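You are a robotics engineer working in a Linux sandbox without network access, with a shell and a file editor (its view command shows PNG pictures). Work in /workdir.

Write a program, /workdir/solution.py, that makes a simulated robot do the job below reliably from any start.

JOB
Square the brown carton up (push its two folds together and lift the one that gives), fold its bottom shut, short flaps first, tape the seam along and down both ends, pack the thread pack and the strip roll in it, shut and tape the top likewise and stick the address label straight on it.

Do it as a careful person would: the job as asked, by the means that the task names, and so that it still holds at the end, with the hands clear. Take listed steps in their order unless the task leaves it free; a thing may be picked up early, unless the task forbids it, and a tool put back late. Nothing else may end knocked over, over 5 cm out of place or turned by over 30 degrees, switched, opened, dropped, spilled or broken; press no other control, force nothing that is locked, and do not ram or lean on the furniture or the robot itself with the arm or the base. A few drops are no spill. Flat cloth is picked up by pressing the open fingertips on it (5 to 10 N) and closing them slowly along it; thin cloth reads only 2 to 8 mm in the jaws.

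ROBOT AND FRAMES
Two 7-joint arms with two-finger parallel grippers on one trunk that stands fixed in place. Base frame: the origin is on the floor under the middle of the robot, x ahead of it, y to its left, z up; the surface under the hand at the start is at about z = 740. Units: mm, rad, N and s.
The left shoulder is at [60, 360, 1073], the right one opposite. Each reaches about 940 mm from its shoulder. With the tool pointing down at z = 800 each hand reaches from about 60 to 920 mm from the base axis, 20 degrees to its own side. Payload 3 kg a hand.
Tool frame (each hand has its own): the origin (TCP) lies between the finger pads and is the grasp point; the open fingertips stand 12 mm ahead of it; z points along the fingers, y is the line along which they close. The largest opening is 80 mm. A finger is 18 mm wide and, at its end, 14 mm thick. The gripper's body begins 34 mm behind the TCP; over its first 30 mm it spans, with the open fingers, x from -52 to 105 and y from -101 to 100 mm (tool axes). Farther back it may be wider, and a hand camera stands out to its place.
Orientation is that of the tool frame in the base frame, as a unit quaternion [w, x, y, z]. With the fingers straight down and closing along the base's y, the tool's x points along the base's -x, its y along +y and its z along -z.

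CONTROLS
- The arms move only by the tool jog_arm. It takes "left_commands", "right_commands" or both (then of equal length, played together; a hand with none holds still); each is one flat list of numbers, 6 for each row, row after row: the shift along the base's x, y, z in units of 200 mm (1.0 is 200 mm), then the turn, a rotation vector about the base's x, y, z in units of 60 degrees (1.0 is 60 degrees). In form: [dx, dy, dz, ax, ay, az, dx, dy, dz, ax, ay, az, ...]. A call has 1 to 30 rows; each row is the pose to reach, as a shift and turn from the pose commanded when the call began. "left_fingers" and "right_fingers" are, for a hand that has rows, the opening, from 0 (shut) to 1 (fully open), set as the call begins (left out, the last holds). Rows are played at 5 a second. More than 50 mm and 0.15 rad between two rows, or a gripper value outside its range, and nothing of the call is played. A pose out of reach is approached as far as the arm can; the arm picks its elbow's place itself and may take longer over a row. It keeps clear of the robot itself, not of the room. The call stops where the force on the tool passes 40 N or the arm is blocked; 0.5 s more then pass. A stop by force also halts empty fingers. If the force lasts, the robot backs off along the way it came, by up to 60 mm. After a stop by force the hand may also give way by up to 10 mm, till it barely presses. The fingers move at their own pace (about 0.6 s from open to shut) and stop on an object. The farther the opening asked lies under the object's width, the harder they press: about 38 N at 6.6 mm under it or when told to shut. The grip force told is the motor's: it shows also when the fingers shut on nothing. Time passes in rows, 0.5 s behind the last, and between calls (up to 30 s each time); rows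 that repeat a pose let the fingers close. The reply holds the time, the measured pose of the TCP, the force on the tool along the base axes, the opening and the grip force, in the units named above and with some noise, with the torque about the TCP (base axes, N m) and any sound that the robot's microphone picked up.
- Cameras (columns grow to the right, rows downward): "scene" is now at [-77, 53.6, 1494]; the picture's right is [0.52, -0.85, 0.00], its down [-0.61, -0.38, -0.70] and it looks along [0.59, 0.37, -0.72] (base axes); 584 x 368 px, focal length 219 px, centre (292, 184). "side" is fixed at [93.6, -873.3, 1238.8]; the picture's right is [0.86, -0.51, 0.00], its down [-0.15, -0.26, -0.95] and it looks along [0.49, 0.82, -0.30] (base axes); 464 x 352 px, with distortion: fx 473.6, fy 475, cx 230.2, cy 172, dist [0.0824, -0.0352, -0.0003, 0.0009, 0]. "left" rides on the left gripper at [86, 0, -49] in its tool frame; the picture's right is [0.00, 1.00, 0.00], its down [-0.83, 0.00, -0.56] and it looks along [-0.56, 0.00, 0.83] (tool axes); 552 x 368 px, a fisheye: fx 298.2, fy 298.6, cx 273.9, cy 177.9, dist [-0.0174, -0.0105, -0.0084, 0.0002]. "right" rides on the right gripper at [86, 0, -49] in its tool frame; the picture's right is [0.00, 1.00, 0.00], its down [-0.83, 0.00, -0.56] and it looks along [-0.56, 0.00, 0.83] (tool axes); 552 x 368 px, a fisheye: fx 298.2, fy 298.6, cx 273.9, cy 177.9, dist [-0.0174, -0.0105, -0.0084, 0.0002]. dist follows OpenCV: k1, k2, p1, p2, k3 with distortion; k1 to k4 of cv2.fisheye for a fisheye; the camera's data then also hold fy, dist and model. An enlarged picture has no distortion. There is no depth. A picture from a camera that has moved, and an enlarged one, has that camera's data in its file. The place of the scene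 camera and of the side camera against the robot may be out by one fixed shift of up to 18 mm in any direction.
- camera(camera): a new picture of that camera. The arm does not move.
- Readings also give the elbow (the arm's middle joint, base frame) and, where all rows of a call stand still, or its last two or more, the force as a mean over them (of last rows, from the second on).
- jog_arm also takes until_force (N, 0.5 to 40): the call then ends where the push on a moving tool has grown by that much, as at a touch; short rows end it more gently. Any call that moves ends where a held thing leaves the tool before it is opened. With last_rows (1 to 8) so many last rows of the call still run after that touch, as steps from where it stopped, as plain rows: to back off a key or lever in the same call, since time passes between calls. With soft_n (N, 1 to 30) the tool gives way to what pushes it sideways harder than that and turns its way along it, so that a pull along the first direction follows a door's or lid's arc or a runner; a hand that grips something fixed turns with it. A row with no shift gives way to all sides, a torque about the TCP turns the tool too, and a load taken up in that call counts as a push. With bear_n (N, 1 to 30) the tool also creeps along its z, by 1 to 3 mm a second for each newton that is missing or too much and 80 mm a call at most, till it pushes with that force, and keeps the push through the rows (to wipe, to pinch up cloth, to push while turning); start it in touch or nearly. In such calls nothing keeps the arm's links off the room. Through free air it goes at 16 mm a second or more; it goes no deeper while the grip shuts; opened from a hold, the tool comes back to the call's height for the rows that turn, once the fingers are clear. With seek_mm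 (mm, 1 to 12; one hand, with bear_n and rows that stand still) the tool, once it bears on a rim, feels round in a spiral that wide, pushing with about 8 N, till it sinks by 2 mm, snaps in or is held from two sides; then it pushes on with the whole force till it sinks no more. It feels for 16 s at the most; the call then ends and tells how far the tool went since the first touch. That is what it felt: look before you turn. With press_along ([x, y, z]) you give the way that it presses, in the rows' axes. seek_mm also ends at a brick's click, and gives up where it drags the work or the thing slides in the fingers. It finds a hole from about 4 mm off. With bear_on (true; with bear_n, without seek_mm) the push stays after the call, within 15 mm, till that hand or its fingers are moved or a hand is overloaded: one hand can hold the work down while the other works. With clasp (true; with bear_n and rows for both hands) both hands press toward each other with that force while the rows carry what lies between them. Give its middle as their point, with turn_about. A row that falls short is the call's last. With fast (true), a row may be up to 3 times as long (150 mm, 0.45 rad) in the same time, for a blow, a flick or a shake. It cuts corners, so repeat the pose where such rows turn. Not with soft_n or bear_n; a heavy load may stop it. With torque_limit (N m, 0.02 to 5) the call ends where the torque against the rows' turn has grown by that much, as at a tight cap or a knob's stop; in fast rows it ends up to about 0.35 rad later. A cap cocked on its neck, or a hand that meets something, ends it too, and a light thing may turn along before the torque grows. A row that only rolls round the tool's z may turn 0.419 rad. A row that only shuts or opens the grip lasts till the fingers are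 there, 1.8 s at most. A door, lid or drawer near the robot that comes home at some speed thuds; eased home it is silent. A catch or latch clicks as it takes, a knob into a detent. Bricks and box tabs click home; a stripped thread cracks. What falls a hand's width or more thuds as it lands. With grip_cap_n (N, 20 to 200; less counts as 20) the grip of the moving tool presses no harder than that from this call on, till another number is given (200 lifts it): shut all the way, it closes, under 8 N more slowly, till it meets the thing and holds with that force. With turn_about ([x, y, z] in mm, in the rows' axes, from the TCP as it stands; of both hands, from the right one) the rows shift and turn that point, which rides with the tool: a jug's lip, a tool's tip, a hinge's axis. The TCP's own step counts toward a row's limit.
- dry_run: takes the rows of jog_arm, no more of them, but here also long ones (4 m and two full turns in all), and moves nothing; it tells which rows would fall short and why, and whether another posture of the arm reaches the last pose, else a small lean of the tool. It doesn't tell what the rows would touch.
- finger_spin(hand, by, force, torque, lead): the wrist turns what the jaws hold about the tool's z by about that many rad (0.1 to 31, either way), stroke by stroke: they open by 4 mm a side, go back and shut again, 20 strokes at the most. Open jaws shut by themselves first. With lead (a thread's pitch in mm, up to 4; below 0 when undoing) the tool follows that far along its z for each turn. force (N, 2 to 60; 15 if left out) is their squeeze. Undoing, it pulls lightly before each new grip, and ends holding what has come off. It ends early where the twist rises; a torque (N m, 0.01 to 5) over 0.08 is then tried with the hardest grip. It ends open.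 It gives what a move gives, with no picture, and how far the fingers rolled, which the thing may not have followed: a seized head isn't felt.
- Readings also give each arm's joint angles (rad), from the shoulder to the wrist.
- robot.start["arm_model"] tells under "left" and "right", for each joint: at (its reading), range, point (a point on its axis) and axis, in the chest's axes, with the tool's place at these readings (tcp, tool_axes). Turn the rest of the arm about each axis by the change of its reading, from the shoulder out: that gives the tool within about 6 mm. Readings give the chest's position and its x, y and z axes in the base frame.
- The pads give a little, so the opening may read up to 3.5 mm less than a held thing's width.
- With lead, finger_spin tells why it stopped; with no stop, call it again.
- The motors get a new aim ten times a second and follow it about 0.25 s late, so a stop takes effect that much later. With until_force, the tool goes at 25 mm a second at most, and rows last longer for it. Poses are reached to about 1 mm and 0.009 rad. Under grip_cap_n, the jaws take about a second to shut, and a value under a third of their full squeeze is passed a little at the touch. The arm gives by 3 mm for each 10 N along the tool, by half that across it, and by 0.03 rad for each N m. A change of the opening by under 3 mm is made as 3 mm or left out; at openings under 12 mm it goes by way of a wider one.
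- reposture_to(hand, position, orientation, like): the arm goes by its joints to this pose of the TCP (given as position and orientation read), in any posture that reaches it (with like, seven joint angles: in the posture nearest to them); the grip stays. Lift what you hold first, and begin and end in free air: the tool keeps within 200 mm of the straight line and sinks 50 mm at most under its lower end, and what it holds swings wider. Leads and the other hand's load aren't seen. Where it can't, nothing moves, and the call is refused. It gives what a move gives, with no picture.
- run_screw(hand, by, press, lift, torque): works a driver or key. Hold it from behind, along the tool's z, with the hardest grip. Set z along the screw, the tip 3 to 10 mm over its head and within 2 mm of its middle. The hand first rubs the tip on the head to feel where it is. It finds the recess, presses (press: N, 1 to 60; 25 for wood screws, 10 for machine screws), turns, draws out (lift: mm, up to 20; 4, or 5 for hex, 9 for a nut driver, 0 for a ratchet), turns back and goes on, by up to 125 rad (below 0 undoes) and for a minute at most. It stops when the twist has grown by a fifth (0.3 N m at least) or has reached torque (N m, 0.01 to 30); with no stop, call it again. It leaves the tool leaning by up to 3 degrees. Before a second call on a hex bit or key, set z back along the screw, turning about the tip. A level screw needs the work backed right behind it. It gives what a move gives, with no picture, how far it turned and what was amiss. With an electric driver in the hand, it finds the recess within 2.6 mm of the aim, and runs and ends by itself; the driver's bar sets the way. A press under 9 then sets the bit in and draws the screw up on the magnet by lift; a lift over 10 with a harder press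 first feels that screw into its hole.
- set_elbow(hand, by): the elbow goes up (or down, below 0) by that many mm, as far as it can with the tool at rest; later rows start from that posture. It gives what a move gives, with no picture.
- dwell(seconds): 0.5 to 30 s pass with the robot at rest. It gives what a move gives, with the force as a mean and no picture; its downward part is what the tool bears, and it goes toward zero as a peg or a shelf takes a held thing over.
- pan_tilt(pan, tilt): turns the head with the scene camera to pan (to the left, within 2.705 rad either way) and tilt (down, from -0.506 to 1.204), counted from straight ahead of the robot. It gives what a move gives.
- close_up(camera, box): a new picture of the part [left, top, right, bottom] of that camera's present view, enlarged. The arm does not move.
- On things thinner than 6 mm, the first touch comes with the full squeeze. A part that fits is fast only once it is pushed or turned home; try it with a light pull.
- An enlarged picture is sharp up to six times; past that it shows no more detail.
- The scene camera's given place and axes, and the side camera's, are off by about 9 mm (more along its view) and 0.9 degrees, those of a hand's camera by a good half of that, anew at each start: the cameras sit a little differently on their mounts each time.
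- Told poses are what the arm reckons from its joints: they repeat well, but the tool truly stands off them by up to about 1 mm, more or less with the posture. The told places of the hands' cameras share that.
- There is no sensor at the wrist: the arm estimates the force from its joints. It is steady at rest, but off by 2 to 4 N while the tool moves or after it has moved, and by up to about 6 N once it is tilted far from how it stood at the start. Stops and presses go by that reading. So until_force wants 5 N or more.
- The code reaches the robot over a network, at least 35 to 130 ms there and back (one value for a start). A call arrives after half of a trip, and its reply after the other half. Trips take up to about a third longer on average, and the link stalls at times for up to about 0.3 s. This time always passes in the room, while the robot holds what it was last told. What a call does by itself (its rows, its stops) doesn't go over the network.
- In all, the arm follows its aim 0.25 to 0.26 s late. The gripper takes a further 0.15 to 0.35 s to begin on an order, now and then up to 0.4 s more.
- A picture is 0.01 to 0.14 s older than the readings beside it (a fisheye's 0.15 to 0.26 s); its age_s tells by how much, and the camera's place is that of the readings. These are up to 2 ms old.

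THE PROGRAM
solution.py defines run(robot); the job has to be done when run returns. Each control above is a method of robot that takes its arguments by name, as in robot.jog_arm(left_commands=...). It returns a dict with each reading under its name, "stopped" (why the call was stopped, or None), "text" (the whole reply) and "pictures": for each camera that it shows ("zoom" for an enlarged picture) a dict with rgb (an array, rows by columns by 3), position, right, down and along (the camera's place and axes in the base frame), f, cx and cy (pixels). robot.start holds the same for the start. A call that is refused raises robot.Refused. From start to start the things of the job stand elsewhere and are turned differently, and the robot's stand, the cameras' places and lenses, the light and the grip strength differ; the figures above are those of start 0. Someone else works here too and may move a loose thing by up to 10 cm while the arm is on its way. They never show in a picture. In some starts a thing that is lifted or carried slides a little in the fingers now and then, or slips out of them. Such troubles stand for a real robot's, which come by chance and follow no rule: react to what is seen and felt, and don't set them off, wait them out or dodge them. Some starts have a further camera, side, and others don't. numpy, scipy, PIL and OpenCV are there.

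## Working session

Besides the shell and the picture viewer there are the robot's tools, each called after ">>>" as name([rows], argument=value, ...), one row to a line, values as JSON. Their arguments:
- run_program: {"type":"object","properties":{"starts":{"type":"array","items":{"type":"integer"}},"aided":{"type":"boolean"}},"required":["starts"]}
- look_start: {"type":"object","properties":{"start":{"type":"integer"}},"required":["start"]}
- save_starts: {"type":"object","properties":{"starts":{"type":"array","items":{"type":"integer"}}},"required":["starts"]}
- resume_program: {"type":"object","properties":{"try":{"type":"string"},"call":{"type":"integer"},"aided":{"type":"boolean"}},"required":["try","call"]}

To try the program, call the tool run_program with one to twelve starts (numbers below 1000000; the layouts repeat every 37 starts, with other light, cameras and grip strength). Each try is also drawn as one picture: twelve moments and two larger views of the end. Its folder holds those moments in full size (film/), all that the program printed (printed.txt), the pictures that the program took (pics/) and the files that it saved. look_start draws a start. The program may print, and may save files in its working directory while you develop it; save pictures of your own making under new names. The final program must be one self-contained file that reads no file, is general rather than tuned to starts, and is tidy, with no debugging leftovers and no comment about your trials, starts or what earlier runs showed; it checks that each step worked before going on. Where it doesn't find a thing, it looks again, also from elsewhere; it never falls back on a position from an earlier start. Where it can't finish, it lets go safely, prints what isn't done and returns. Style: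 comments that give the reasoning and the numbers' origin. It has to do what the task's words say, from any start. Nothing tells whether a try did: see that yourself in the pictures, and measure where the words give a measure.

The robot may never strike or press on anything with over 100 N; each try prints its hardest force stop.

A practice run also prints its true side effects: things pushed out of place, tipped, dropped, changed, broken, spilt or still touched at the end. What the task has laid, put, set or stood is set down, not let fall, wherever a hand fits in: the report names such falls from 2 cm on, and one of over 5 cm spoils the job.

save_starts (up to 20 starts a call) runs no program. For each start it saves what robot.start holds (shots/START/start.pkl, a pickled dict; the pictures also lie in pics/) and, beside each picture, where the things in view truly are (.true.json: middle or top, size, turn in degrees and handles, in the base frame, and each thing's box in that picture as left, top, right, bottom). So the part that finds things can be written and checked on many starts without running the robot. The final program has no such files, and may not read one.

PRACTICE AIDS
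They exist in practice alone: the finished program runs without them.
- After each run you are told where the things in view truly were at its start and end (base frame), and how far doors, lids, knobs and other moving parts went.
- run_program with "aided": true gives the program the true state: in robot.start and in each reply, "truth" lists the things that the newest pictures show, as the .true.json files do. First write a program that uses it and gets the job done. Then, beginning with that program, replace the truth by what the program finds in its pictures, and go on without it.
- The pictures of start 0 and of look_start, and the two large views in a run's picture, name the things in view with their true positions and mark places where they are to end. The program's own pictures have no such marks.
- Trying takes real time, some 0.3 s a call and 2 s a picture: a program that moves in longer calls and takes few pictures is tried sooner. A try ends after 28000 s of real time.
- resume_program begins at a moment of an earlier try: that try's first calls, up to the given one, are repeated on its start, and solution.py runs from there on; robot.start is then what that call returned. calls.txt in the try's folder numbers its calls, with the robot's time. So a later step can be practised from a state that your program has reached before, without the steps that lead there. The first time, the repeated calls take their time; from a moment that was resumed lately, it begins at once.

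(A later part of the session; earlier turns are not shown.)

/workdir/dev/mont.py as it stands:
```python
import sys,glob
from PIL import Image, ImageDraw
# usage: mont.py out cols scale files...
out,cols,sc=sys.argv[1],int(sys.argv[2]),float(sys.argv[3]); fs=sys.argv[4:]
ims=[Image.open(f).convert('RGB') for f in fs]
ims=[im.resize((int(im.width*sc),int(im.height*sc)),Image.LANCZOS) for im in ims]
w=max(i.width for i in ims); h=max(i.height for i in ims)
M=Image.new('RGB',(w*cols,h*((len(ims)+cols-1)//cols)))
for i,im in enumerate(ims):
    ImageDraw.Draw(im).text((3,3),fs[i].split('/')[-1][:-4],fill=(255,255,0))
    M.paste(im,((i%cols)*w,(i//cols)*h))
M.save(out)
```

```bash
cd /workdir; cat src/e_plan.py; sed -n 1,360p src/f_job.py
```

```text
# ---------------------------------------------------------------- room on the table

PITCH = 4
CELLS = grid((200, 1000), (-520, 700), PITCH)


def footprint(solids, places):
    mask = np.zeros(CELLS.shape[:2], np.uint8)
    for place in places:
        for solid in solids:
            corners = np.rint((placed(solid, place)[:, :2] - CELLS[0, 0]) / PITCH).astype(np.int32)
            cv2.fillConvexPoly(mask, cv2.convexHull(corners[:, ::-1].copy()), 1)
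    return mask > 0


def distance(mask):
    return PITCH * cv2.distanceTransform(np.uint8(~mask), cv2.DIST_L2, 5).clip(0, 1000)


def along(route):
    return [a + (b - a) * k for a, b in zip(route, route[1:]) for k in np.linspace(0, 1, 12)]


def drag_route(start, goal, obstacles):
    """Slide first, round a corner that keeps the flat carton clear of the obstacles, then turn."""
    room, unturned = distance(obstacles), vec(*goal[:2], start[2])

    def merit(corner):
        gaps = [min(room[footprint(FLAT.solids, [p])].min(), 30) for p in along([start, corner, unturned])]
        return np.mean(gaps) + 3 * min(gaps) - (np.linalg.norm(corner - start) + np.linalg.norm(unturned - corner)) / 100

    corners = [start + (unturned - start) * (a, b, 0) for a, b in ((0.5, 0.5), (0.6, 0.1), (1, 0), (0.1, 0.6), (0, 1))]
    return [start, max(corners, key=merit), unturned, goal]


def hand_solids(opening):
    """Seen from above at yaw 0: the open fingers, and the body with its camera."""
    return ([block((-9, 9), (side * opening / 2, side * (opening / 2 + 15)), (0,)) for side in (1, -1)],
            [block((-31, 31), (-101, 101), (0,)), block((-105, 52), (-20, 20), (0,))])


# ---------------------------------------------------------------- the job

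BOTH = (LEFT, RIGHT)
GOODS = (PACK, ROLL)
WIDTH = {PACK: 37, ROLL: 52.4, GUN: 22}     # as the jaws read them
# The goods are held by their top 14 mm: the hand's body doesn't fit into the carton.
GRIP_HEIGHT = {PACK: 788, ROLL: 788, GUN: 770}


class Job:
    def __init__(self, robot):
        self.arms = Arms(robot)
        self.cameras = {name: Camera() for name in ("scene", *BOTH)}
        self.where = {}         # thing: where it was last seen
        self.held = {}          # hand: thing
        self.bench = None       # the work place
        self.carton = None      # the opened carton's place
        self.wall = None
        self.gun_home = None

    def steps(self):
        return [("draw the flat carton to the work place", self.lay_out),
                ("square the carton up", self.square_up),
                ("stand it bottom up", self.stand_up),
                ("fold the bottom's short flaps", self.fold_bottom_ends),
                ("fold the bottom's long flaps", self.fold_bottom_sides),
                ("tape the bottom", lambda: self.seal(ON_FLAPS)),
                ("turn the carton upright", self.turn_over),
                ("spread the top's long flaps", self.spread),
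                ("pack the thread pack", lambda: self.pack(PACK)),
                ("pack the strip roll", lambda: self.pack(ROLL)),
                ("fold the top shut", self.fold_top),
                ("tape the top", lambda: self.seal(ON_BOTTOM)),
                ("stick the label on", self.label)]

    # ------------------------------------------------------------ finding things

    def view(self, name):
        picture = self.arms.call("camera", camera=name)["pictures"][name]
        return View(picture, self.cameras[name], self.arms.opening(name) if name in BOTH else None)

    def rest(self, hands=BOTH):
        self.arms.rise(hands, 1080)
        for hand in hands:
            self.arms.swing(hand, REST[hand], UPRIGHT)

    def survey(self, things, again=False):
        """Rough places from the head, whose mount may put them 60 mm out; asked again, from the hands too."""
        self.arms.call("pan_tilt", pan=0.1 * again, tilt=0.85)
        self.rest()
        views = [self.view("scene")]
        if again:
            self.arms.move(pair((vec(560, 280, 1180), None)))
            views += [self.view(hand) for hand in BOTH]
        for thing in things:
            middle, reach = ((660, 190), (340, 340)) if thing.hand == LEFT else ((660, -280), (340, 230))
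            place, mark = max((search(v, thing.colour, thing.solids, vec(*middle), vec(*reach), thing.yaws)
                               for v in views), key=lambda found: found[1])
            if mark > 0.3:
                self.where[thing] = place
            dbg(self, "survey", thing.name, place, mark)

    def spot(self, thing, reach=130, raised=0):
        """The thing's place in a new picture of its hand, near where it was last seen, or None."""
        view, place = self.view(thing.hand), self.where[thing]
        solids = [s + raised * Z for s in thing.solids]
        for span in (reach, 20) if reach else ():
            place, mark = search(view, thing.colour, solids, place, span, thing.yaws)
            if mark < 0.25:
                return None
        place, share = fit([view], thing.colour, rigid(solids), place, (20, 20, 10), (10, 6, 4, 4))
        if share < 0.45:
            return None
        if thing is FLAT:
            # The slots between the upper layer's flaps, 30 left of the middle, tell which way round it lies.
            slots = [block(np.r_[-105:-55:5, 60:110:5], (y - 6, y - 3, y, y + 3, y + 6), (750,)) for y in (30, -30)]
            light = [sample(view.light, view.pixels(placed(s, place))[None]).reshape(-1, 5) for s in slots]
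            depth = [np.mean(rows.max(1) - rows.min(1)) for rows in light]
            place[2] = wrap(place[2] + 180 * (depth[1] > depth[0]) + 45) - 45
        self.where[thing] = place
        return place

    def find(self, thing):
        """Looks at the thing from above till it is seen in the middle of the hand's picture."""
        for attempt in range(6):
            if thing not in self.where:
                self.survey([thing], again=attempt > 1)
                continue
            guess = self.where[thing]
            self.arms.rise([thing.hand], thing.look_height)
            self.arms.go(thing.hand, (vec(guess[0] - thing.back, guess[1], thing.look_height), down()), fingers=80)
            place = self.spot(thing)
            if place is None:
                del self.where[thing]
            elif np.linalg.norm((place - guess)[:2]) < 35:
                return place
        raise Trouble(f"the {thing.name} isn't to be seen")

    def overview(self):
        """Which cells of the table's left half are bare, and which lie off its front edge."""
        self.arms.rise([LEFT], 1150)
        self.arms.go(LEFT, (vec(380, 250, 1230), down()), fingers=80)
        view = self.view(LEFT)
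        red, blue, light, seen = view.from_above(
            np.dstack([view.red, view.blue, view.light, view.usable]), CELLS, TABLE).transpose(2, 0, 1)
        seen = seen > 0.99
        # Shadows on the table are down to -0.45 in light and -0.12 in blue; the wall is -0.28 in blue.
        bare = seen & (np.abs(red) < 0.12) & (np.abs(blue) < 0.19) & (light > -0.65) & (light < 0.33)
        return cv2.medianBlur(np.uint8(bare), 3) > 0, seen & (light < -0.7)

    def calibrate(self):
        """Each hand sees the flat carton from three sides; only the true mounts make all six views agree."""
        flat, views = self.where[FLAT], []
        for hand, side in SIDES:
            for yaw in (0, -90 * side, -180 * side):
                self.arms.go(hand, (rot(Z, yaw) @ vec(-FLAT.back, 0, FLAT.look_height), down(yaw)), at=flat, fingers=80)
                views.append(self.view(hand))
            self.rest([hand])

        def shape(numbers):
            self.cameras[LEFT].mount, self.cameras[RIGHT].mount = numbers[3:9], numbers[9:]
            return rigid(FLAT.solids)(numbers[:3])

        numbers, share = fit(views, brown, shape, (*flat, *np.zeros(12)), (10, 10, 3, *(4, 4, 4, 0.5, 0.5, 0.5) * 2))
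        if share < 0.6:
            shape(np.zeros(15))
            return False
        self.where[FLAT] = numbers[:3]
        return True

    def measure(self, top, shape, guess, doubt):
        """Both hands look at the carton from either side, and its place is fitted along with the further
        numbers of shape(place, numbers), which are returned."""
        poses = pair((vec(0, 114, top + 230), down(-90)))
        self.arms.rise(BOTH, top + 130)
        for hand, side in SIDES:
            self.arms.swing(hand, poses[hand], LOOKING, at=(*self.carton[:2], 0))
        for attempt in range(2):
            self.arms.move(poses, at=(*self.carton[:2], 25 * attempt), fingers=80)
            views, place = [self.view(hand) for hand in BOTH], self.carton
            if attempt:     # it isn't where it was left
                place, _ = search(views[0], brown, shape((0, 0, 0), guess), place, 120, place[2] + np.arange(-30, 31, 5))
            numbers, share = fit(views, brown, lambda n: shape(n[:3], n[3:]), (*place, *guess), (15, 15, 8, *doubt))
            if share > 0.6:
                self.carton = numbers[:3]
                return numbers[3:]
        raise Trouble("the carton doesn't look as it should")

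    def measure_flaps(self, middle, short, long, hidden=False):
        """The angles of the two short and the two long flaps on top, which should be about as given."""
        return self.measure(middle + LONG_HINGE + FLAP, lambda place, flaps: standing(middle, place, flaps),
                            (short, short, long, long), (1, 1, 15, 15) if hidden else (15,) * 4)

    # ------------------------------------------------------------ picking and placing

    def grip_on(self, thing, place):
        """The pose in which to grip it: of the possible turns, one with room for fingers and hand."""
        if thing is GUN:
            return vec(*place[:2], GRIP_HEIGHT[GUN]), down(place[2])
        low = footprint(FEEDER, [self.where[LABEL]]) if LABEL in self.where else footprint([], [])
        for other in GOODS:
            if other is not thing and other in self.where:
                low |= footprint(other.solids, [self.where[other]])
        high = CELLS[..., 1] > self.wall
        if self.carton is not None:
            high |= footprint([block((-108, 108), (-135, 135), (0,))], [self.carton])
        fingers, body = hand_solids(WIDTH[thing] + 26)
        low, high = distance(low), distance(high)
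        # The pack is gripped 15 off its middle, so that it reaches under the far short flap.
        spots = [placed(vec(-15 * (thing is PACK), 0, GRIP_HEIGHT[thing]), (*place[:2], yaw)).tolist() + [yaw]
                 for yaw in (place[2] + np.arange(-360, 361, 180) if thing is PACK else range(-180, 91, 15))
                 if -185 < yaw < 95]
        x, y, z, yaw = max(spots, key=lambda s: min(low[footprint(fingers, [(*s[:2], s[3])])].min(), 12)
                           + min(high[footprint(body, [(*s[:2], s[3])])].min(), 20) - abs(s[3] + 15) / 40)
        return vec(x, y, z), down(yaw)

    def take(self, thing):
        """Picks it up and holds it 25 over the table. It may be moved while the hand is on its way, so
        the hand looks again just over it, and the jaws must read the right width."""
        arms, hand = self.arms, thing.hand
        for _ in range(6):
            place = self.find(thing)
            position, turn = self.grip_on(thing, place)
            arms.go(hand, (position + 130 * Z, turn), (position + 55 * Z, turn), fingers=WIDTH[thing] + 26)
            seen = self.spot(thing, reach=0)
            if seen is None or np.linalg.norm((seen - place)[:2]) > 4:
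                continue
            if arms.go(hand, (position, turn), step=8, until_force=10):
                continue
            # The goods are light and soft; the gun needs all the grip there is.
            if abs(arms.grip(hand, 0, grip_cap_n=200 if thing is GUN else 20) - WIDTH[thing]) < 3:
                self.held[hand] = thing
                if self.carry(hand, (position + 25 * Z, turn), step=8):
                    return place, position, turn
            arms.grip(hand, 80)
        raise Trouble(f"the {thing.name} can't be picked up")

    def carry(self, hand, *poses, **options):
        """Moves with the held thing. False if it has slipped out."""
        thing = self.held[hand]
        try:
            self.arms.go(hand, *poses, **options)
        except Trouble:
            if self.arms.grip(hand, 0) > WIDTH[thing] - 6:
                raise
        if self.arms.opening(hand) > WIDTH[thing] - 6:
            return True
        del self.held[hand]
        self.where[thing] = vec(*self.arms.pose(hand)[0][:2], self.where[thing][2])
        return False

    def set_down(self, hand):
        """Lowers the held thing onto the table and lets go."""
        arms, thing = self.arms, self.held[hand]
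        below = vec(*arms.aim[hand][0][:2], GRIP_HEIGHT[thing])
        if self.carry(hand, (below + 15 * Z, None), step=25):
            arms.go(hand, (below - 2 * Z, None), step=4, until_force=6)
            del self.held[hand]
        arms.grip(hand, WIDTH[thing] + 26)
        arms.go(hand, (below + 60 * Z, None), step=20)

    def clear(self, zones):
        """Sets goods that lie in the first of the zones aside, out of all the zones if there is room."""
        moved = False
        for thing in GOODS:
            for _ in range(3):
                if not (footprint(thing.solids, [self.where[thing]]) & zones[0]).any():
                    break
                bare, _ = self.overview()
                target = self.free_place(thing, bare, zones)
                if target is None:
                    break
                place, position, turn = self.take(thing)
                # The pack may be turned either way round; the roll needn't be turned at all.
                spin = wrap(target[2] - place[2], 180) if thing is PACK else 0
                if thing is PACK and not -185 < np.degrees(np.arctan2(-turn[1, 0], -turn[0, 0])) + spin < 95:
                    spin -= 180 * np.sign(spin)
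                end = placed(position - vec(*place[:2], 0), (*target[:2], spin))
                if self.carry(LEFT, (position + 92 * Z, turn), (end + 92 * Z, rot(Z, spin) @ turn), step=25):
                    self.set_down(LEFT)
                    self.where[thing] = target
                self.find(thing)
                moved = True
        return moved

    def free_place(self, thing, bare, zones):
        """The nearest bare place out of the zones, with room for the fingers around it."""
        here = self.where[thing]
        taken = ~(bare | (distance(footprint(thing.solids, [here])) < 30)) | footprint(FEEDER, [self.where[LABEL]])
        for other in GOODS:
            if other is not thing:
                taken |= footprint(other.solids, [self.where[other]])
        for count in range(len(zones), 0, -1):
            options = []
            for yaw in (0, -45, 45, -90):
                own = footprint(thing.solids, [(*CELLS[20, 20], yaw)])[:41, :41]
                gripped = own | footprint(hand_solids(WIDTH[thing] + 26)[0], [(*CELLS[20, 20], yaw)])[:41, :41]
                blocked = (cv2.dilate(np.uint8(distance(taken) < 12), np.uint8(gripped))
                           | cv2.dilate(np.uint8(distance(np.any(zones[:count], axis=0)) < 8), np.uint8(own))) > 0
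                blocked |= (CELLS[..., 1] > self.wall - 125) | (CELLS[..., 1] < self.bench[1]) | (CELLS[..., 0] > 820)
                cost = np.linalg.norm(CELLS - here[:2], axis=2) + abs(yaw) / 3 + 1e6 * blocked
                if not blocked.all():
                    options.append((cost.min(), (*CELLS[np.unravel_index(cost.argmin(), cost.shape)], yaw)))
            if options:
                return vec(*min(options)[1])
        return None

    # ------------------------------------------------------------ the flat carton

    def lay_out(self):
        """Draws the flat carton to where both hands get all round it, moving goods that are in the way."""
        arms = self.arms
        self.survey((FLAT, PACK, ROLL, GUN, LABEL))
        self.view(RIGHT)        # from rest it sees mostly table, which gives its tint
        bare, off = self.overview()
        strip = (np.abs(CELLS[0, :, 1] - 100) < 150), CELLS[:, 0, 0] < 400
        edge = CELLS[strip[1], 0, 0][off[strip[1]][:, strip[0]].mean(1) > 0.6].max(initial=0)
        self.wall = CELLS[0, :, 1][bare[np.abs(CELLS[:, 0, 0] - 600) < 200].mean(0) > 0.3].max(initial=500)
        # As near as the right arm can tape the near end, and as the table's edge allows: taping the far
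        # end needs 250 behind the carton's middle, and there stands the leaflet.
        self.bench = vec(max(435, edge + 130), 60, 0)
        dbg(self, "edge", edge, "wall", self.wall)
        goal = self.bench + (0, 70, 0)      # squaring leaves the carton 70 to the right
        # Where the left hand works low down, and where the carton's flaps would be in the way of picking.
        work = footprint([block((-300, 125), (-300, 335), (0,)), block((-300, 45), (0, 400), (0,)),
                          block((-300, 175), (-300, 180), (0,))], [self.bench])
        gun = self.find(GUN)
        self.rest([RIGHT])
        obstacles = footprint(GUN_BODY, [gun]) | footprint(FEEDER, [self.find(LABEL)])
        for thing in GOODS:
            self.find(thing)
        for _ in range(14):
            flat = self.find(FLAT)
            if np.linalg.norm((flat - goal)[:2]) < 10 and abs(flat[2]) < 3:
                self.clear([work])
                self.rest([LEFT])
                if self.calibrate():
                    return
                continue
            route = drag_route(flat, goal, obstacles)
            if self.clear([distance(footprint(FLAT.solids, along(route))) < 12, work]):
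                flat = route[0] = self.find(FLAT)
            # The wrists turn along with it, so at most by 40 degrees a stroke.
            self.drag(route[:3] + [vec(*goal[:2], flat[2] - np.clip(flat[2], -40, 40))])
        raise Trouble("the flat carton doesn't follow the fingers")

    def drag(self, route):
        """Both hands press 3 mm into the flat carton, some 10 N each, and draw it along the route."""
        arms, twist = self.arms, route[0][2] + (route[-1][2] - route[0][2]) / 2

        def pressing(place, height):
            poses = pair((vec(0, 85, height), down(-90)))
            return {hand: arms.absolute(pose, (*place[:2], place[2] - twist), None) for hand, pose in poses.items()}

        arms.move(pressing(route[0], 1000), pressing(route[0], 780), fingers=50)
        arms.move(pressing(route[0], 759), step=7)
        turning = [route[-2] + (route[-1] - route[-2]) * k for k in (0.25, 0.5, 0.75, 1)]
        arms.move(*(pressing(place, 759) for place in route[1:-1] + turning), step=20, turn=4)
        arms.shift(BOTH, 30 * Z, step=15)
        arms.rise(BOTH, 1000)
        arms.go(RIGHT, REST[RIGHT])
        self.where[FLAT] = route[-1]

    def square_up(self):
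        """Pushes the folds together, lifts the right one, and bends the carton past square so that it stays."""
        arms, flat = self.arms, self.where[FLAT]

        def pushing(angle, press, lift, lean, right):
            return {LEFT: pusher(angle, press, lift, lean), RIGHT: right}

        def beside(out, height):
            return pair((vec(0, out, height), down(-90)))

        arms.move(beside(200, 1000), beside(200, 800), at=flat, fingers=50)
        arms.move(beside(200, 760), at=flat, step=15)
        # Fingertips just over the table; 168.5 squeezes the 340 between the folds with about 25 N.
        arms.move(beside(200, 752.5), beside(168.5, 752.5), at=flat, step=4, hold=2)
        dbg(self, "squeeze", arms.force(LEFT), arms.force(RIGHT))
        arms.shift([RIGHT], 15 * Z, step=3, hold=1)
        rising = []
        for angle in (10, 12, 14, 16, 19, 22, *range(26, 91, 4)):
            press, lift = np.interp(angle, (8, 14, 22, 45, 90), (9, 6.5, 3.5, 2, 1.5)), np.interp(angle, (8, 16), (0, 4))
            rising.append(pushing(angle, press, lift, np.interp(angle, (15, 45), (0, 25)), lifter(angle, press, lift)))
        arms.move(*rising, at=flat, hold=1)
        # It now rests at about 35 degrees, where the right hand can change over to sit astride the fold.
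        arms.move(*(pushing(a, press, 3, 25, lifter(a, press, 3))
                    for a, press in ((80, 1), (70, 0.7), (60, 0.3), (50, 0), (45, -1.3), (35, -4))), at=flat)
        arms.shift([RIGHT], vec(0, -10, 70))
        position, turn = bender(35, -32, 0)
        arms.go(RIGHT, (position + 55 * Z, turn), at=flat)
        arms.move(pushing(35, -2, 1.5, 25, (position, turn)), at=flat, step=10)
        arms.move(pushing(35, 2.5, 1.5, 25, bender(35, 2.5, 0)), at=flat, step=6)

        def press(angle):
            return np.interp(angle, (22, 45, 90, 100), (3, 2, 1.5, 0))

        def astride(angle):
            return bender(angle, press(angle), np.interp(angle, (35, 42, 75, 90, 105, 125), (0, 2, 1, -6, -5, -1)))
```

```bash
cd /workdir; sed -n 361,700p src/f_job.py
```

```text
        arms.move(*(pushing(a, press(a), 1.5, 25, astride(a)) for a in (*range(40, 86, 5), 89, 93)), at=flat, step=14, hold=1)
        arms.shift([LEFT], 12 * Y, step=3)
        arms.shift([LEFT], vec(0, 18, 5))
        arms.shift([LEFT], vec(0, 30, 200))
        self.carton = vec(*placed(-70 * Y, flat)[:2], flat[2])
        furthest = 130      # held there for 30 s, the creases come back to square
        for _ in range(3):
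            arms.go(RIGHT, *(astride(a) for a in np.arange(95, furthest + 1, 5)), at=flat, step=13, hold=1)
            arms.call("dwell", seconds=30)
            arms.go(RIGHT, *(bender(a, press(a), np.interp(a, (95, 125), (2, -1))) for a in np.arange(furthest - 5, 94, -5)),
                    at=flat, step=13, hold=1)
            arms.shift([RIGHT], vec(0, -30, 50), step=15)
            angle, = self.measure(887, lambda place, n: tube(place, n[0]), [90], [10])
            if angle > 85:
                return
            # Not yet square: the right hand alone presses on the top wall and draws it over again.
            flat, furthest = vec(*placed(70 * Y, self.carton)[:2], self.carton[2]), 135
            arms.go(LEFT, REST[LEFT])
            position, turn = bender(90, -5, 0)
            position = position + vec(0, 140 * -cos(angle), 140 * (sin(angle) - 1))
            arms.go(RIGHT, (position + 100 * Z, turn), (position + 20 * Z, turn), at=flat, fingers=50)
            arms.go(RIGHT, (position - 5 * Z, turn), at=flat, step=4, hold=1)
        raise Trouble("the carton doesn't stay square")

    # ------------------------------------------------------------ turning the carton

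    def tip(self, half, heights, contact, pitch, opening, like=None):
        """Clasps the carton between the fingertips of both hands, lifts it, tips it away by 90 degrees
        and sets it down at the work place. `heights` are its middle's before, on the way and after;
        `contact` is the fingers' place (x, z) from that middle, and `pitch` their turn at the start."""
        arms, start, end = self.arms, self.carton, self.bench

        def clasp(share, height, squeeze):
            place = start + (end - start) * share
            tipped = rot(Z, place[2]) @ rot(Y, 90 * share)
            turn = rot(Y, pitch) @ rot(X, -80) @ down(90)
            poses = pair((vec(contact[0], half - squeeze, contact[1]) - turn @ vec(9, 0, 12), turn))
            return {hand: (vec(*place[:2], height) + tipped @ p, tipped @ r) for hand, (p, r) in poses.items()}

        before, lifted, after = heights
        if like:
            for hand, pose in clasp(0, before + 200, -60).items():
                arms.swing(hand, pose, like)
        arms.move(clasp(0, before + 110, -35), fingers=opening)
        arms.move(clasp(0, before, -20), step=25)
        arms.move(clasp(0, before, 8), step=4, hold=2)
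        dbg(self, "clasp", arms.force(LEFT), arms.force(RIGHT))
        if arms.force(LEFT)[1] - arms.force(RIGHT)[1] < 12:
            raise Trouble("the carton isn't between the hands")
        arms.move(clasp(0, before + 10, 8), *(clasp(k, lifted, 8) for k in np.linspace(0, 1, 7)), clasp(1, after + 10, 8),
                  step=12, turn=5)
        arms.move(clasp(1, after, 8), step=4, hold=1)
        arms.move(clasp(1, after, -8), step=4)
        arms.move(clasp(1, after, -35), clasp(1, after + 110, -45), step=30)
        self.carton = end.copy()

    def stand_up(self):
        self.tip(HALF_LONG, (TABLE + HALF_WIDE, 893, ON_FLAPS + 2), (0, 25), -45, 70, CLASPING)
        self.carton[2] = 90     # the seam now runs across
        if np.abs(self.measure_flaps(ON_FLAPS, 0, 0)).max() > 20:
            raise Trouble("the carton doesn't stand on its flaps")

    def turn_over(self):
        self.tip(HALF_WIDE, (ON_FLAPS, 905, TABLE + HALF_LONG), (0, 0), -90, 50, TIPPING)
        self.tip(HALF_WIDE, (TABLE + HALF_LONG, 905, ON_BOTTOM), (-26, 15), -90, 50)
        if np.abs(self.measure_flaps(ON_BOTTOM, 0, 0)).max() > 25:
            raise Trouble("the carton doesn't stand upright")

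    # ------------------------------------------------------------ folding

    def fold_bottom_ends(self):
        """The inner finger of each open hand pushes a short flap in and down past shut, so that it stays."""
        arms = self.arms

        def astride(out, up):
            return pair((vec(0, out + 40, ON_FLAPS + 60.5 + up), down()))

        for _ in range(2):
            across = self.carton - (0, 0, 90)
            arms.move(astride(140, 200), astride(130, 40), at=across, fingers=80, step=30)
            arms.move(*(astride(*p) for p in ((95, 38), (82, 33), (82, -26))), at=across, step=5)
            arms.move(*(astride(*p) for p in ((84, -30), (86, -33), (89, -35), (92, -36), (95, -36))), at=across, step=2, hold=10)
            arms.move(astride(82, -15), astride(82, 30), at=across, step=10)
            arms.move(astride(82, 100), at=across)
            if self.measure_flaps(ON_FLAPS, 90, 0)[:2].min() > 65:
                return
        raise Trouble("the short flaps spring back")

    def fold_bottom_sides(self):
        """Turns the carton by one long flap till the seam points ahead, then folds both long flaps."""
        arms, start = self.arms, self.carton - (0, 0, 90)
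        arms.go(LEFT, REST[LEFT])
        pinch = (vec(71.75, 0, ON_FLAPS + 99.5), down(90))
        arms.go(RIGHT, (pinch[0] + 75 * Z, pinch[1]), at=start, fingers=30)
        arms.go(RIGHT, pinch, at=start, step=15)
        if not 1.5 < arms.grip(RIGHT, 0) < 6:
            raise Trouble("the long flap isn't between the fingers")
        end = self.bench - (0, 0, 90)
        arms.go(RIGHT, *(arms.absolute(pinch, start + (end - start) * k, None) for k in np.arange(1, 10) / 9), hold=1)
        arms.grip(RIGHT, 30)
        arms.shift([RIGHT], 60 * Z, step=20)
        self.carton = self.bench.copy()
        self.measure_flaps(ON_FLAPS, 90, 0, hidden=True)
        for hand, pose in at_long_flaps(ON_FLAPS, 128, 160, 70).items():
            arms.swing(hand, pose, FOLDING, at=self.carton)
        arms.move(at_long_flaps(ON_FLAPS, 38, 60, 70), at=self.carton, fingers=40)
        arms.move(*(at_long_flaps(ON_FLAPS, *folding(a, np.interp(a, (30, 80), (58, 42))), 70)
                    for a in (0, 20, 40, 55, 70, 80, 88)),
                  at_long_flaps(ON_FLAPS, -42, 8, 70), at=self.carton, step=4, hold=15)
        self.leave_flaps(ON_FLAPS)

    def leave_flaps(self, middle):
        """The long flaps spring back about half way; from there one hand can shut both."""
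        self.arms.move(*(at_long_flaps(middle, *p, 70) for p in ((-27, 45), (28, 70), (110, 130))), at=self.carton, step=15)
        if self.measure_flaps(middle, 90, 45, hidden=True)[2:].min() < 28:
            raise Trouble("the long flaps spring back")

    def spread(self):
        """Bends the top's long flaps outward, to make room for the body of the hand that packs."""
        arms = self.arms
        over = spreading(0) + (-4, 0)
        for hand, pose in at_long_flaps(ON_BOTTOM, 100, 200, 45).items():
            arms.swing(hand, pose, FOLDING, at=self.carton)
        arms.move(at_long_flaps(ON_BOTTOM, *(over + (0, 60)), 45), at_long_flaps(ON_BOTTOM, *(over + (0, 25)), 45),
                  at=self.carton, fingers=40)
        arms.move(*(at_long_flaps(ON_BOTTOM, *p, 45) for p in (over, *map(spreading, (0, 10, 20, 30, 45, 60, 75, 90, 100)))),
                  at=self.carton, step=5, hold=10)
        arms.move(*(at_long_flaps(ON_BOTTOM, *p, 45) for p in (*map(spreading, (90, 75, 60, 45)), (120, 120))),
                  at=self.carton, step=12)
        if self.measure_flaps(ON_BOTTOM, 0, -50)[2:].max() > -35:
            raise Trouble("the long flaps don't stay spread")

    def pack(self, thing):
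        """The pack goes in at the far end and the roll at the near end, each with the hand's camera towards
        the other end, where there is room for it. The hand's body stops at the rim, 8 over the floor."""
        arms = self.arms
        (x, y), yaw, inward = ((25, 10), 0, 0) if thing is PACK else ((-44, -10), -180, 12)
        self.rest()
        for _ in range(4):
            _, position, turn = self.take(thing)
            low = GRIP_HEIGHT[thing] + 17
            over = placed(vec(x + inward, y, low + 170), self.carton)
            # Turning in two halves keeps the wrist within its range.
            halfway = down((np.degrees(np.arctan2(-turn[1, 0], -turn[0, 0]) - np.pi / 2) % 360 - 270 + yaw + self.carton[2]) / 2)
            if not (self.carry(LEFT, (vec(*position[:2], over[2]), turn), ((vec(*position[:2], over[2]) + over) / 2, halfway),
                               (over, down(yaw + self.carton[2])), step=25)
                    and self.carry(LEFT, (vec(x + inward, y, low + 48), None), at=self.carton, step=15)):
                continue
            self.carry(LEFT, (vec(x, y, low + 44), None), (vec(x, y, low), None), at=self.carton, step=4, hold=1)
            dbg(self, "in", arms.force(LEFT))
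            self.held.pop(LEFT, None)
            arms.grip(LEFT, WIDTH[thing] + 10)
            arms.go(LEFT, *((vec(x + dx, y, low + dz), None) for dx, dz in ((0, 44), (inward, 50), (inward, 190))),
                    at=self.carton, step=15)
            self.where[thing] = vec(*placed(vec(x + 15 * (thing is PACK), y, 0), self.carton)[:2], self.carton[2])
            arms.grip(LEFT, 80)
            place = self.spot(thing, reach=40, raised=7.5)
            if place is None:
                raise Trouble(f"the {thing.name} doesn't lie on the carton's floor")
            del self.where[thing]
            self.measure_flaps(ON_BOTTOM, 0, -55)
            return
        raise Trouble(f"the {thing.name} keeps slipping out")

    def fold_top(self):
        """The goods keep the short flaps from being bent past shut, so one hand holds them down while the
        other brings the first long flap over them."""
        arms, rim = self.arms, ON_BOTTOM + LONG_HINGE

        def astride(out, up):
            return {LEFT: (vec(out + 40, 0, rim + 10.5 + up), down(-90)), RIGHT: (vec(-out - 40, 0, rim + 10.5 + up), down(90))}

        def fold(hand):
            arms.swing(hand, at_long_flaps(ON_BOTTOM, 130, 150, 70)[hand], FOLDING, at=self.carton)
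            arms.go(hand, *(at_long_flaps(ON_BOTTOM, *p, 70)[hand] for p in ((110, 60), (100, -8), folding(-80) - (0, 8))),
                    at=self.carton, fingers=50, step=15)
            arms.go(hand, *(at_long_flaps(ON_BOTTOM, *folding(a), 70)[hand]
                            for a in (-80, -70, -55, -40, -20, 0, 20, 40, 55, 70, 80)), at=self.carton, step=6, hold=1)

        shut = at_long_flaps(ON_BOTTOM, *(folding(90, 42) - (0, 6)), 70)
        arms.move({LEFT: (vec(170, 114, rim + 200), None), RIGHT: (vec(-170, -114, rim + 200), None)},
                  astride(130, 130), astride(130, 40), at=self.carton, fingers=80)
        arms.move(*(astride(*p) for p in ((95, 38), (82, 33), (82, -13))), at=self.carton, step=5, hold=10)
        arms.move(astride(82, 30), astride(100, 90), at=self.carton, step=12)
        arms.go(RIGHT, (vec(-100, -250, rim + 190), None), at=self.carton)
        arms.go(LEFT, (vec(0, 40, rim + 110), None), (vec(0, 40, rim + 50), None), at=self.carton)
        arms.go(LEFT, (vec(0, 40, rim + 8), None), at=self.carton, step=5, hold=1)
        fold(RIGHT)
        arms.go(LEFT, (vec(0, 40, rim + 60), None), (vec(0, 220, rim + 200), None), at=self.carton, step=20)
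        arms.go(RIGHT, shut[RIGHT], at=self.carton, step=3, hold=1)
        fold(LEFT)
        arms.move(shut, at=self.carton, step=3, hold=25)
        self.leave_flaps(ON_BOTTOM)

    # ------------------------------------------------------------ taping

    def hold_shut(self, top, x):
        """The left hand, open across the seam, presses both long flaps down with about 15 N."""
        self.arms.go(LEFT, (vec(x, 0, top + 100), down()), (vec(x, 0, top + 65), None), at=self.carton, fingers=70)
        self.arms.go(LEFT, (vec(x, 0, top + 5), None), at=self.carton, step=5, hold=1)
        dbg(self, "hold", self.arms.force(LEFT))

    def stand_off(self, top):
        self.arms.shift([LEFT], 27 * Z, step=6)
        self.arms.rise([LEFT], top + 100)
        self.arms.go(LEFT, (vec(40, 230, top + 130), None), at=self.carton)

    def seal(self, middle):
        arms, top = self.arms, middle + LONG_HINGE + 1.75
        self.rest([RIGHT])
        self.hold_shut(top, -67)
        place, position, turn = self.take(GUN)
        self.gun_home = self.gun_home or (position, turn)
        self.carry(RIGHT, (position + 300 * Z, turn), (vec(480, -300, 1070), down()), step=25)
        arms.swing(RIGHT, gun_pose(vec(100, -250, 980), -25), TAPING, at=self.carton)
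        self.tape(top)
        self.stand_off(top)
        self.return_gun()
        if self.measure_flaps(middle, 90, 85, hidden=True)[2:].min() < 78:
            raise Trouble("the tape doesn't hold the flaps")

    def tape(self, top):
        """Runs the gun's roller up the far end, along the seam towards the robot and down the near end.
        Each point is (x, height over the top, lean of the gun[, side that is pressed, force])."""
        arms = self.arms
        shift, length = 4.0, ROLLER[0]       # learnt by touch: the ends' offset along x, the roller's reach
        far, on_top, near, end = X, Z, -X, HALF_LONG + 8.5      # the roller is soft: 8.5 from the wall

        def roll(*points, step=5):
            """Gives how far (x, z) the roller stays from the last point: 0 if it presses as asked."""
            arms.go(RIGHT, *(gun_pose(vec(x + shift, 0, top + up), lean, length, *push) for x, up, lean, *push in points),
                    at=self.carton, step=step, turn=3, hold=1)
            position, turn = arms.pose(RIGHT)
            roller = position - turn @ vec(length, ROLLER[1], 0) - placed(vec(points[-1][0] + shift, 0, top + points[-1][1]), self.carton)
            dbg(self, "roll", points[-1][:3], roller, "shift %.1f L %.1f" % (shift, length), arms.force(RIGHT), arms.now["right_torque"][1], arms.opening(RIGHT), arms.heard.count("rip"))
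            return (rot(Z, -self.carton[2]) @ roller)[[0, 2]]

        def lean_on(point):
            nonlocal shift
            for _ in range(7):
                miss = roll(point, step=3)[0]
                shift += miss
                if abs(miss) < 1:
                    return
            raise Trouble("the roller doesn't find the carton's end")

        arms.go(RIGHT, gun_pose(vec(end + 25, 0, top + 60), -33), at=self.carton)
        arms.go(RIGHT, gun_pose(vec(end + 19, 0, top - 52), -35), at=self.carton, step=10)
        arms.heard = ""
        lean_on((end, -52, -35, 6 * far))
        shift += 0.5 * roll((end, -28, -35, 6 * far))[0]
        roll((end, -3, -35, 6 * far))
        roll((end + 2, 10, -33), (end - 2, 19, -26), (97, 18, -15), step=3)     # round the edge without a push
        roll((96, 12, -15, 7 * on_top), (80, 12, -15, 7 * on_top), step=3)
        self.stand_off(top)
        for x, lean, force in ((55, 5, 10), (10, 12, 10), (-40, 12, 10), (-70, 25, 9), (-90, 42, 6)):
            miss = roll((x, 12, lean, force * on_top), step=6)[1]
            if lean < 20:
                length += 0.6 * miss
                shift -= 0.6 * miss * sin(35)
        if "rip" not in arms.heard:
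            raise Trouble("no tape comes off the roll")
        # Pressing on the near end would slide the carton away, so the left hand holds it again.
        arms.go(LEFT, (vec(78, 200, top + 100), None), at=self.carton)
        self.hold_shut(top, 78)
        roll((-101, 12, 45, 6 * on_top), step=3)
        roll((-116, 12, 52), (-124, 4, 60), (-122, -5, 62), step=3)
        shift -= 2
        lean_on((-end, -6, 62, 6 * near))
        shift += 0.5 * roll((-end, -26, 56, 6 * near))[0]
        shift += 0.5 * roll((-end, -52, 49, 5.5 * near))[0]
        for lean in (46, 42, 38, 34, 30):       # tilting brings the blade onto the tape
            roll((-end, -52, lean, 3 * near))
            if "snap" in arms.heard:
                break
        else:
            raise Trouble("the tape doesn't tear off")
        roll((-end - 25, -52, lean))

    def return_gun(self):
        arms, (position, turn) = self.arms, self.gun_home
        arms.shift([RIGHT], max(0, 1100 - arms.aim[RIGHT][0][2]) * Z)
        arms.go(RIGHT, gun_pose(vec(0, -60, 990), 12), gun_pose(vec(100, -250, 980), -25), at=self.bench)
        arms.swing(RIGHT, (vec(480, -300, 1070), down()), UPRIGHT)
        if self.carry(RIGHT, (position + 300 * Z, turn), step=25):
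            self.set_down(RIGHT)
        self.where[GUN] = vec(*position[:2], np.degrees(np.arctan2(-turn[1, 0], -turn[0, 0])))
        self.rest([RIGHT])

    # ------------------------------------------------------------ the label

    def label(self):
        """The left hand peels the label off by its free end and brings it over the carton; the right hand
        sticks its far end down and then dabs along it. It goes lengthwise beside the seam, as on the leaflet."""
        arms, top = self.arms, ON_BOTTOM + LONG_HINGE + 1.75
        self.rest()
        place = self.find(LABEL)
        skew = np.clip(22 - place[2], 20, 45)       # keeps the arm's posture, and its elbow off the wall
        turn, end = peeling(skew), vec(-48, 0, 815)     # 9 in from the label's free end
        arms.swing(LEFT, (end + (-70, 0, 170), turn), PEELING, at=place)
        arms.go(LEFT, (end + (-70, 0, 110), turn), (end + (-50, 0, 3), turn), at=place, fingers=36, step=20)
        arms.go(LEFT, (end + 3 * Z, turn), (end + 22 * Z, turn), at=place, step=6, hold=1)
        dbg(self, "label grip", arms.grip(LEFT, 0, grip_cap_n=200))
        arms.go(LEFT, *((end + (-back, 0, up), turn) for back, up in ((10, 40), (25, 70), (40, 110), (60, 200))), at=place, step=10)
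        self.view(LEFT)
        far = vec(57, 30, top)
        arms.go(LEFT, (far + (-75, 100, 150), turn), (far + (-75, 0, 110), turn), at=self.carton, hold=2)
        arms.go(LEFT, *((far + (x, 0, z), turn) for x, z in ((-76, 85), (-87, 68), (-96, 48), (-103, 27))), at=self.carton, step=5, hold=1)
        self.view(LEFT)
        arms.go(RIGHT, (far + (40, -180, 130), down(90)), (far + (-15, 0, 60), down(180)), (far + (-15, 0, 25), None),
                at=self.carton, fingers=0)
        arms.go(RIGHT, (far + (-15, 0, 8), None), at=self.carton, step=3, hold=2)
        arms.go(LEFT, (far + (-102, 0, 29), None), at=self.carton, fingers=14, hold=3)
        arms.go(LEFT, (far + (-115, 0, 32), None), (far + (-140, 0, 40), None), at=self.carton, step=3)
        arms.go(LEFT, (far + (-140, 40, 110), None), (far + (-100, 180, 170), None), at=self.carton)
        for x, y in ((-40, 0), (-70, 0), (-100, 0), (-100, 22), (-57, 22), (-14, 22), (-14, -22), (-57, -22), (-100, -22)):
            arms.shift([RIGHT], 20 * Z, step=10)
            arms.go(RIGHT, (far + (x, y, 28), None), (far + (x, y, 17), None), at=self.carton, step=15)
            arms.go(RIGHT, (far + (x, y, 8), None), at=self.carton, step=3, hold=2)
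        arms.shift([RIGHT], 20 * Z, step=10)
        arms.go(RIGHT, (far + (0, -140, 150), down(90)), at=self.carton)
        self.measure_flaps(ON_BOTTOM, 90, 88, hidden=True)
        self.rest()

    def let_go(self):
        pass
```

```bash
cd /workdir; cat dev/hook.py dev/mk.py dev/p.sh dev/vt.py; ls runs | tail -5; ls runs/058*; cat runs/058*/calls.txt
```

```text
# ================= dev hook =================
import pickle, json, sys, time
np.set_printoptions(precision=1, suppress=True, linewidth=200)
_call = Arms.call
DEV = {"n": 0, "ey": 0, "F": 0}
def _logged(self, name, **k):
    r = _call(self, name, **k); DEV["n"] += 1
    DEV["ey"] = max(DEV["ey"], self.now["left_elbow"][1])
    with open("log.jsonl", "a") as f:
        f.write(json.dumps({"n": DEV["n"], "name": name, "args": k, "r": {a: b for a, b in r.items() if a not in ("pictures", "arm_model")}}, default=lambda o: np.asarray(o).tolist()) + "\n")
    keep = [l for l in r["text"].split("\n") if not l.startswith(("clock", "left_", "right_", "chest", "head pan", "left joints", "right joints", "stops so far", "hardest", "taken", "heard: rip")) and "f, cx and cy" not in l]
    keep = [l for l in keep if "as much as was asked" not in l]
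    if keep: print("  #%d" % DEV["n"], name, " | ".join(keep)[:220])
    if self.now["left_elbow"][1] > 415 and name != "camera": print("  #%d ELBOW" % DEV["n"], self.now["left_elbow"], self.now["left_position"])
    return r
Arms.call = _logged
def _truth(job): return {t["name"]: t for t in job.arms.now.get("truth", [])}
def dbg(job, tag, *a):
    T = _truth(job); c = T.get("brown carton")
    o = " C %s y%s t%s" % (c["centre"], c["yaw"], c["tilt"]) if c else ""
    o += " " + " ".join("%s:%d" % ("".join(w[0] for w in n.split()[2:]), t["now"]) for n, t in sorted(T.items()) if "now" in t)
    print("  #%d" % DEV["n"], tag, *a, "||" + o if T else "")
def _wrap(name, f):
    old = getattr(Job, name)
    def new(self, *a, **k):
        r = old(self, *a, **k); f(self, r, *a, **k); return r
    setattr(Job, name, new)
_fit = fit
def fit(views, colour, shape, guess, doubt, *a, **k):
    r = _fit(views, colour, shape, guess, doubt, *a, **k); DEV["fit"] = r
    ims = []
    for v in views:
        im = np.clip(v.data["rgb"] * 1.4, 0, 255).astype(np.uint8); S = shape(r[0]); w, n = outline(v, S)
        for u, vv in v.pixels(w @ np.vstack(S)):
            if 0 <= u < im.shape[1] - 1 and 0 <= vv < im.shape[0] - 1: im[int(round(vv)), int(round(u))] = (0, 255, 0)
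        ims.append(im)
    cv2.imwrite("fit_%03d.png" % DEV["n"], np.hstack(ims)[..., ::-1])
    return r
def _spot(job, r, thing, *a, **k):
    t = _truth(job).get({"carton": "brown carton", "tape gun": "red tape gun"}.get(thing.name, thing.name)); e = ""
    if t and r is not None:
        c = vec(*t["centre"][:2]); y = t["yaw"]
        if thing is FLAT: c = c + 70 * vec(cos(y), sin(y))
        if thing is GUN: c = placed(vec(-37.5, -16.3, 0), (*c, y))[:2]
        e = "err %s" % vec(*(r[:2] - c), wrap(r[2] - y, 90) if thing is not ROLL else 0)
    print("  #%d spot" % DEV["n"], thing.name, r, "share %.2f" % DEV.get("fit", (0, 0))[1], e)
_wrap("spot", _spot)
for _n in ("measure", "calibrate"):
    _wrap(_n, lambda job, r, *a, _n=_n, **k: dbg(job, _n, DEV["fit"][0], "share %.2f" % DEV["fit"][1]))
def run(robot):
    job = Job(robot); first = 0
    if RESUME:
        first, state, aim, DEV["n"] = pickle.load(open(RESUME, "rb"))
        for c, (t, m) in state.pop("cams").items(): job.cameras[c].tint, job.cameras[c].mount = t, m
        things = {t.name: t for t in (FLAT, PACK, ROLL, GUN, LABEL)}
        state["where"] = {things[k]: v for k, v in state["where"].items()}
        state["held"] = {h: things[k] for h, k in state["held"].items()}
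        job.__dict__.update(state); job.arms.aim = aim
    for i, (what, step) in enumerate(job.steps()):
        if i < first: continue
        if i > UNTIL: break
        state = {k: v for k, v in job.__dict__.items() if k not in ("arms", "cameras", "where", "held")}
        state["cams"] = {c: (v.tint, v.mount) for c, v in job.cameras.items()}
        state["where"] = {k.name: v for k, v in job.where.items()}
        state["held"] = {h: k.name for h, k in job.held.items()}
        pickle.dump((i, state, job.arms.aim, DEV["n"]), open("state_%d.pkl" % i, "wb"))
        print("STEP", i, what, "@", DEV["n"], "t=%.0f" % job.arms.now["clock"], "ey %.0f" % DEV["ey"]); DEV["ey"] = 0
        try:
            step()
        except (Trouble, robot.Refused) as e:
            import traceback; traceback.print_exc(limit=-4, file=sys.stdout)
            print("FAILED", what, e, "@", DEV["n"])
            if LETGO: job.let_go()
            break
    print("END @", DEV["n"], "ey %.0f" % DEV["ey"])
# usage: mk.py [final] | mk.py until [run step]
import sys,glob,pickle,os
src=''.join(open(f).read() for f in sorted(glob.glob('/workdir/src/*.py')))
if sys.argv[1]=='final':
    src=''.join(l for l in src.splitlines(True) if 'dbg(' not in l)
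else:
    res=None
    if len(sys.argv)>2:
        res=glob.glob('/workdir/runs/%s*/state_%s.pkl'%(sys.argv[2],sys.argv[3]))[0]; print(res,'call',pickle.load(open(res,'rb'))[3])
    src+='\nRESUME=%r; UNTIL=%s; LETGO=%s\n'%(res,sys.argv[1],bool(os.environ.get('LETGO')))+open('/workdir/dev/hook.py').read()
open('/workdir/solution.py','w').write(src); compile(src,'solution.py','exec')
cd /workdir; for R in $(ls -d runs/* | grep "$(ls runs | tail -1 | cut -c1-4)"); do echo "== $R"; grep -v "^  *\^\|^  *~" $R/printed.txt | grep -E "${1:-.}" | cut -c1-${2:-230}; done
import sys,pickle,glob,time
exec(open('/workdir/src/a_geom.py').read()); exec(open('/workdir/src/b_vision.py').read())
np.set_printoptions(precision=1,suppress=True,linewidth=170)
def draw(view,solids,colour=None,box=None,scale=1):
    im=view.data['rgb'].copy()
    if colour is not None:
        l=view.likeness(colour); im=np.clip(im*1.5,0,255).astype(np.uint8)
    im=cv2.resize(im,None,fx=scale,fy=scale,interpolation=cv2.INTER_CUBIC)
    if colour is not None:
        L=cv2.resize(l,None,fx=scale,fy=scale,interpolation=cv2.INTER_LINEAR)>0
        e=L&~cv2.erode(L.astype(np.uint8),np.ones((3,3))).astype(bool); im[e]=(0,120,255)
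    if solids is not None:
        w,n=outline(view,solids)
        for u,v in (view.pixels(w@np.vstack(solids))+.5)*scale-.5: cv2.circle(im,(int(round(u)),int(round(v))),1,(0,255,0),-1)
    return im
def save(ims,cols,path='/workdir/dev/m.png'):
    h=max(i.shape[0] for i in ims); w=max(i.shape[1] for i in ims); M=np.zeros((h*((len(ims)+cols-1)//cols),w*cols,3),np.uint8)
    for k,i in enumerate(ims): M[k//cols*h:k//cols*h+i.shape[0],k%cols*w:k%cols*w+i.shape[1]]=i
    cv2.imwrite(path,M[...,::-1])
056_start29
056_start32
056_start6
057_start1
058_start15
calls.txt
film
film.png
fit_011.png
fit_015.png
fit_022.png
log.jsonl
pics
printed.txt
solution.py
state_0.pkl
1 1.3 s pan_tilt
2 2.3 s jog_arm
3 3.5 s reposture_to
4 5.4 s reposture_to
5 5.5 s camera
6 6.0 s camera
7 7.0 s jog_arm
8 8.4 s jog_arm
9 8.5 s camera
10 10.5 s jog_arm
11 10.6 s camera
12 11.8 s jog_arm
13 13.9 s reposture_to
14 16.5 s jog_arm
15 16.6 s camera
16 17.8 s pan_tilt
17 19.0 s jog_arm
18 21.1 s reposture_to
19 21.9 s reposture_to
20 22.0 s camera
21 24.3 s jog_arm
22 24.4 s camera
23 25.7 s pan_tilt
24 26.9 s jog_arm
25 29.0 s reposture_to
26 29.8 s reposture_to
27 29.9 s camera
```

```bash
cd /workdir; cat runs/058*/printed.txt | cut -c1-250; ls runs/058*/pics; python3 dev/mont.py dev/m.png 3 1 runs/058*/fit_011.png runs/058*/fit_015.png runs/058*/fit_022.png
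```

```text
STEP 0 draw the flat carton to the work place @ 0 t=0 ey 0
  #5 survey carton [578. -33.   0.] 0.90923667 || C [565.0, 38.0, 742.0] y-90.0 t0 bbf:0 rbf:0 rw:2
  #5 survey thread pack [494. 339. -80.] 0.7374403 || C [565.0, 38.0, 742.0] y-90.0 t0 bbf:0 rbf:0 rw:2
  #5 survey strip roll [581. 261.   0.] 0.43444318 || C [565.0, 38.0, 742.0] y-90.0 t0 bbf:0 rbf:0 rw:2
  #5 survey tape gun [ 707. -393.  -10.] 0.7694141 || C [565.0, 38.0, 742.0] y-90.0 t0 bbf:0 rbf:0 rw:2
  #5 survey address label [704. 258.  10.] 0.8679466 || C [565.0, 38.0, 742.0] y-90.0 t0 bbf:0 rbf:0 rw:2
  #9 edge 0.0 wall 604.0 || bbf:0 rbf:0 rw:2
  #11 spot tape gun [ 706.3 -388.1   -5.2] share 0.96 err [11.3  0.2  0.8]
  #15 spot address label None share 0.45 
  #20 survey address label [704. 255.  10.] 0.86687636 || C [565.0, 38.0, 742.0] y-90.0 t0 bbf:0 rbf:0 rw:2
  #22 spot address label None share 0.31 
Traceback (most recent call last):
  File "solution.py", line 1292, in run
    step()
    ~~~~^^
  File "solution.py", line 822, in lay_out
    obstacles = footprint(GUN_BODY, [gun]) | footprint(FEEDER, [self.find(LABEL)])
                                                                ~~~~~~~~~^^^^^^^
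  File "solution.py", line 620, in find
    self.survey([thing], again=attempt > 1)
    ~~~~~~~~~~~^^^^^^^^^^^^^^^^^^^^^^^^^^^^
  File "solution.py", line 586, in survey
    self.arms.move(pair((vec(560, 280, 1180), None)))
                   ~~~~^^^^^^^^^^^^^^^^^^^^^^^^^^^^^
  File "solution.py", line 305, in pair
    return {LEFT: pose, RIGHT: mirrored(pose)}
                               ~~~~~~~~^^^^^^
  File "solution.py", line 301, in mirrored
    return flip @ pose[0], flip @ pose[1] @ flip
                           ~~~~~^~~~~~~~~
ValueError: matmul: Input operand 1 does not have enough dimensions (has 0, gufunc core with signature (n?,k),(k,m?)->(n?,m?) requires 1)
000_left.json
000_left.png
000_right.json
000_right.png
000_scene.json
000_scene.png
000_side.json
000_side.png
006_scene.json
006_scene.png
007_right.json
007_right.png
010_left.json
010_left.png
013_right.json
013_right.png
018_left.json
018_left.png
024_scene.json
024_scene.png
026_left.json
026_left.png
032_scene.json
032_scene.png
```

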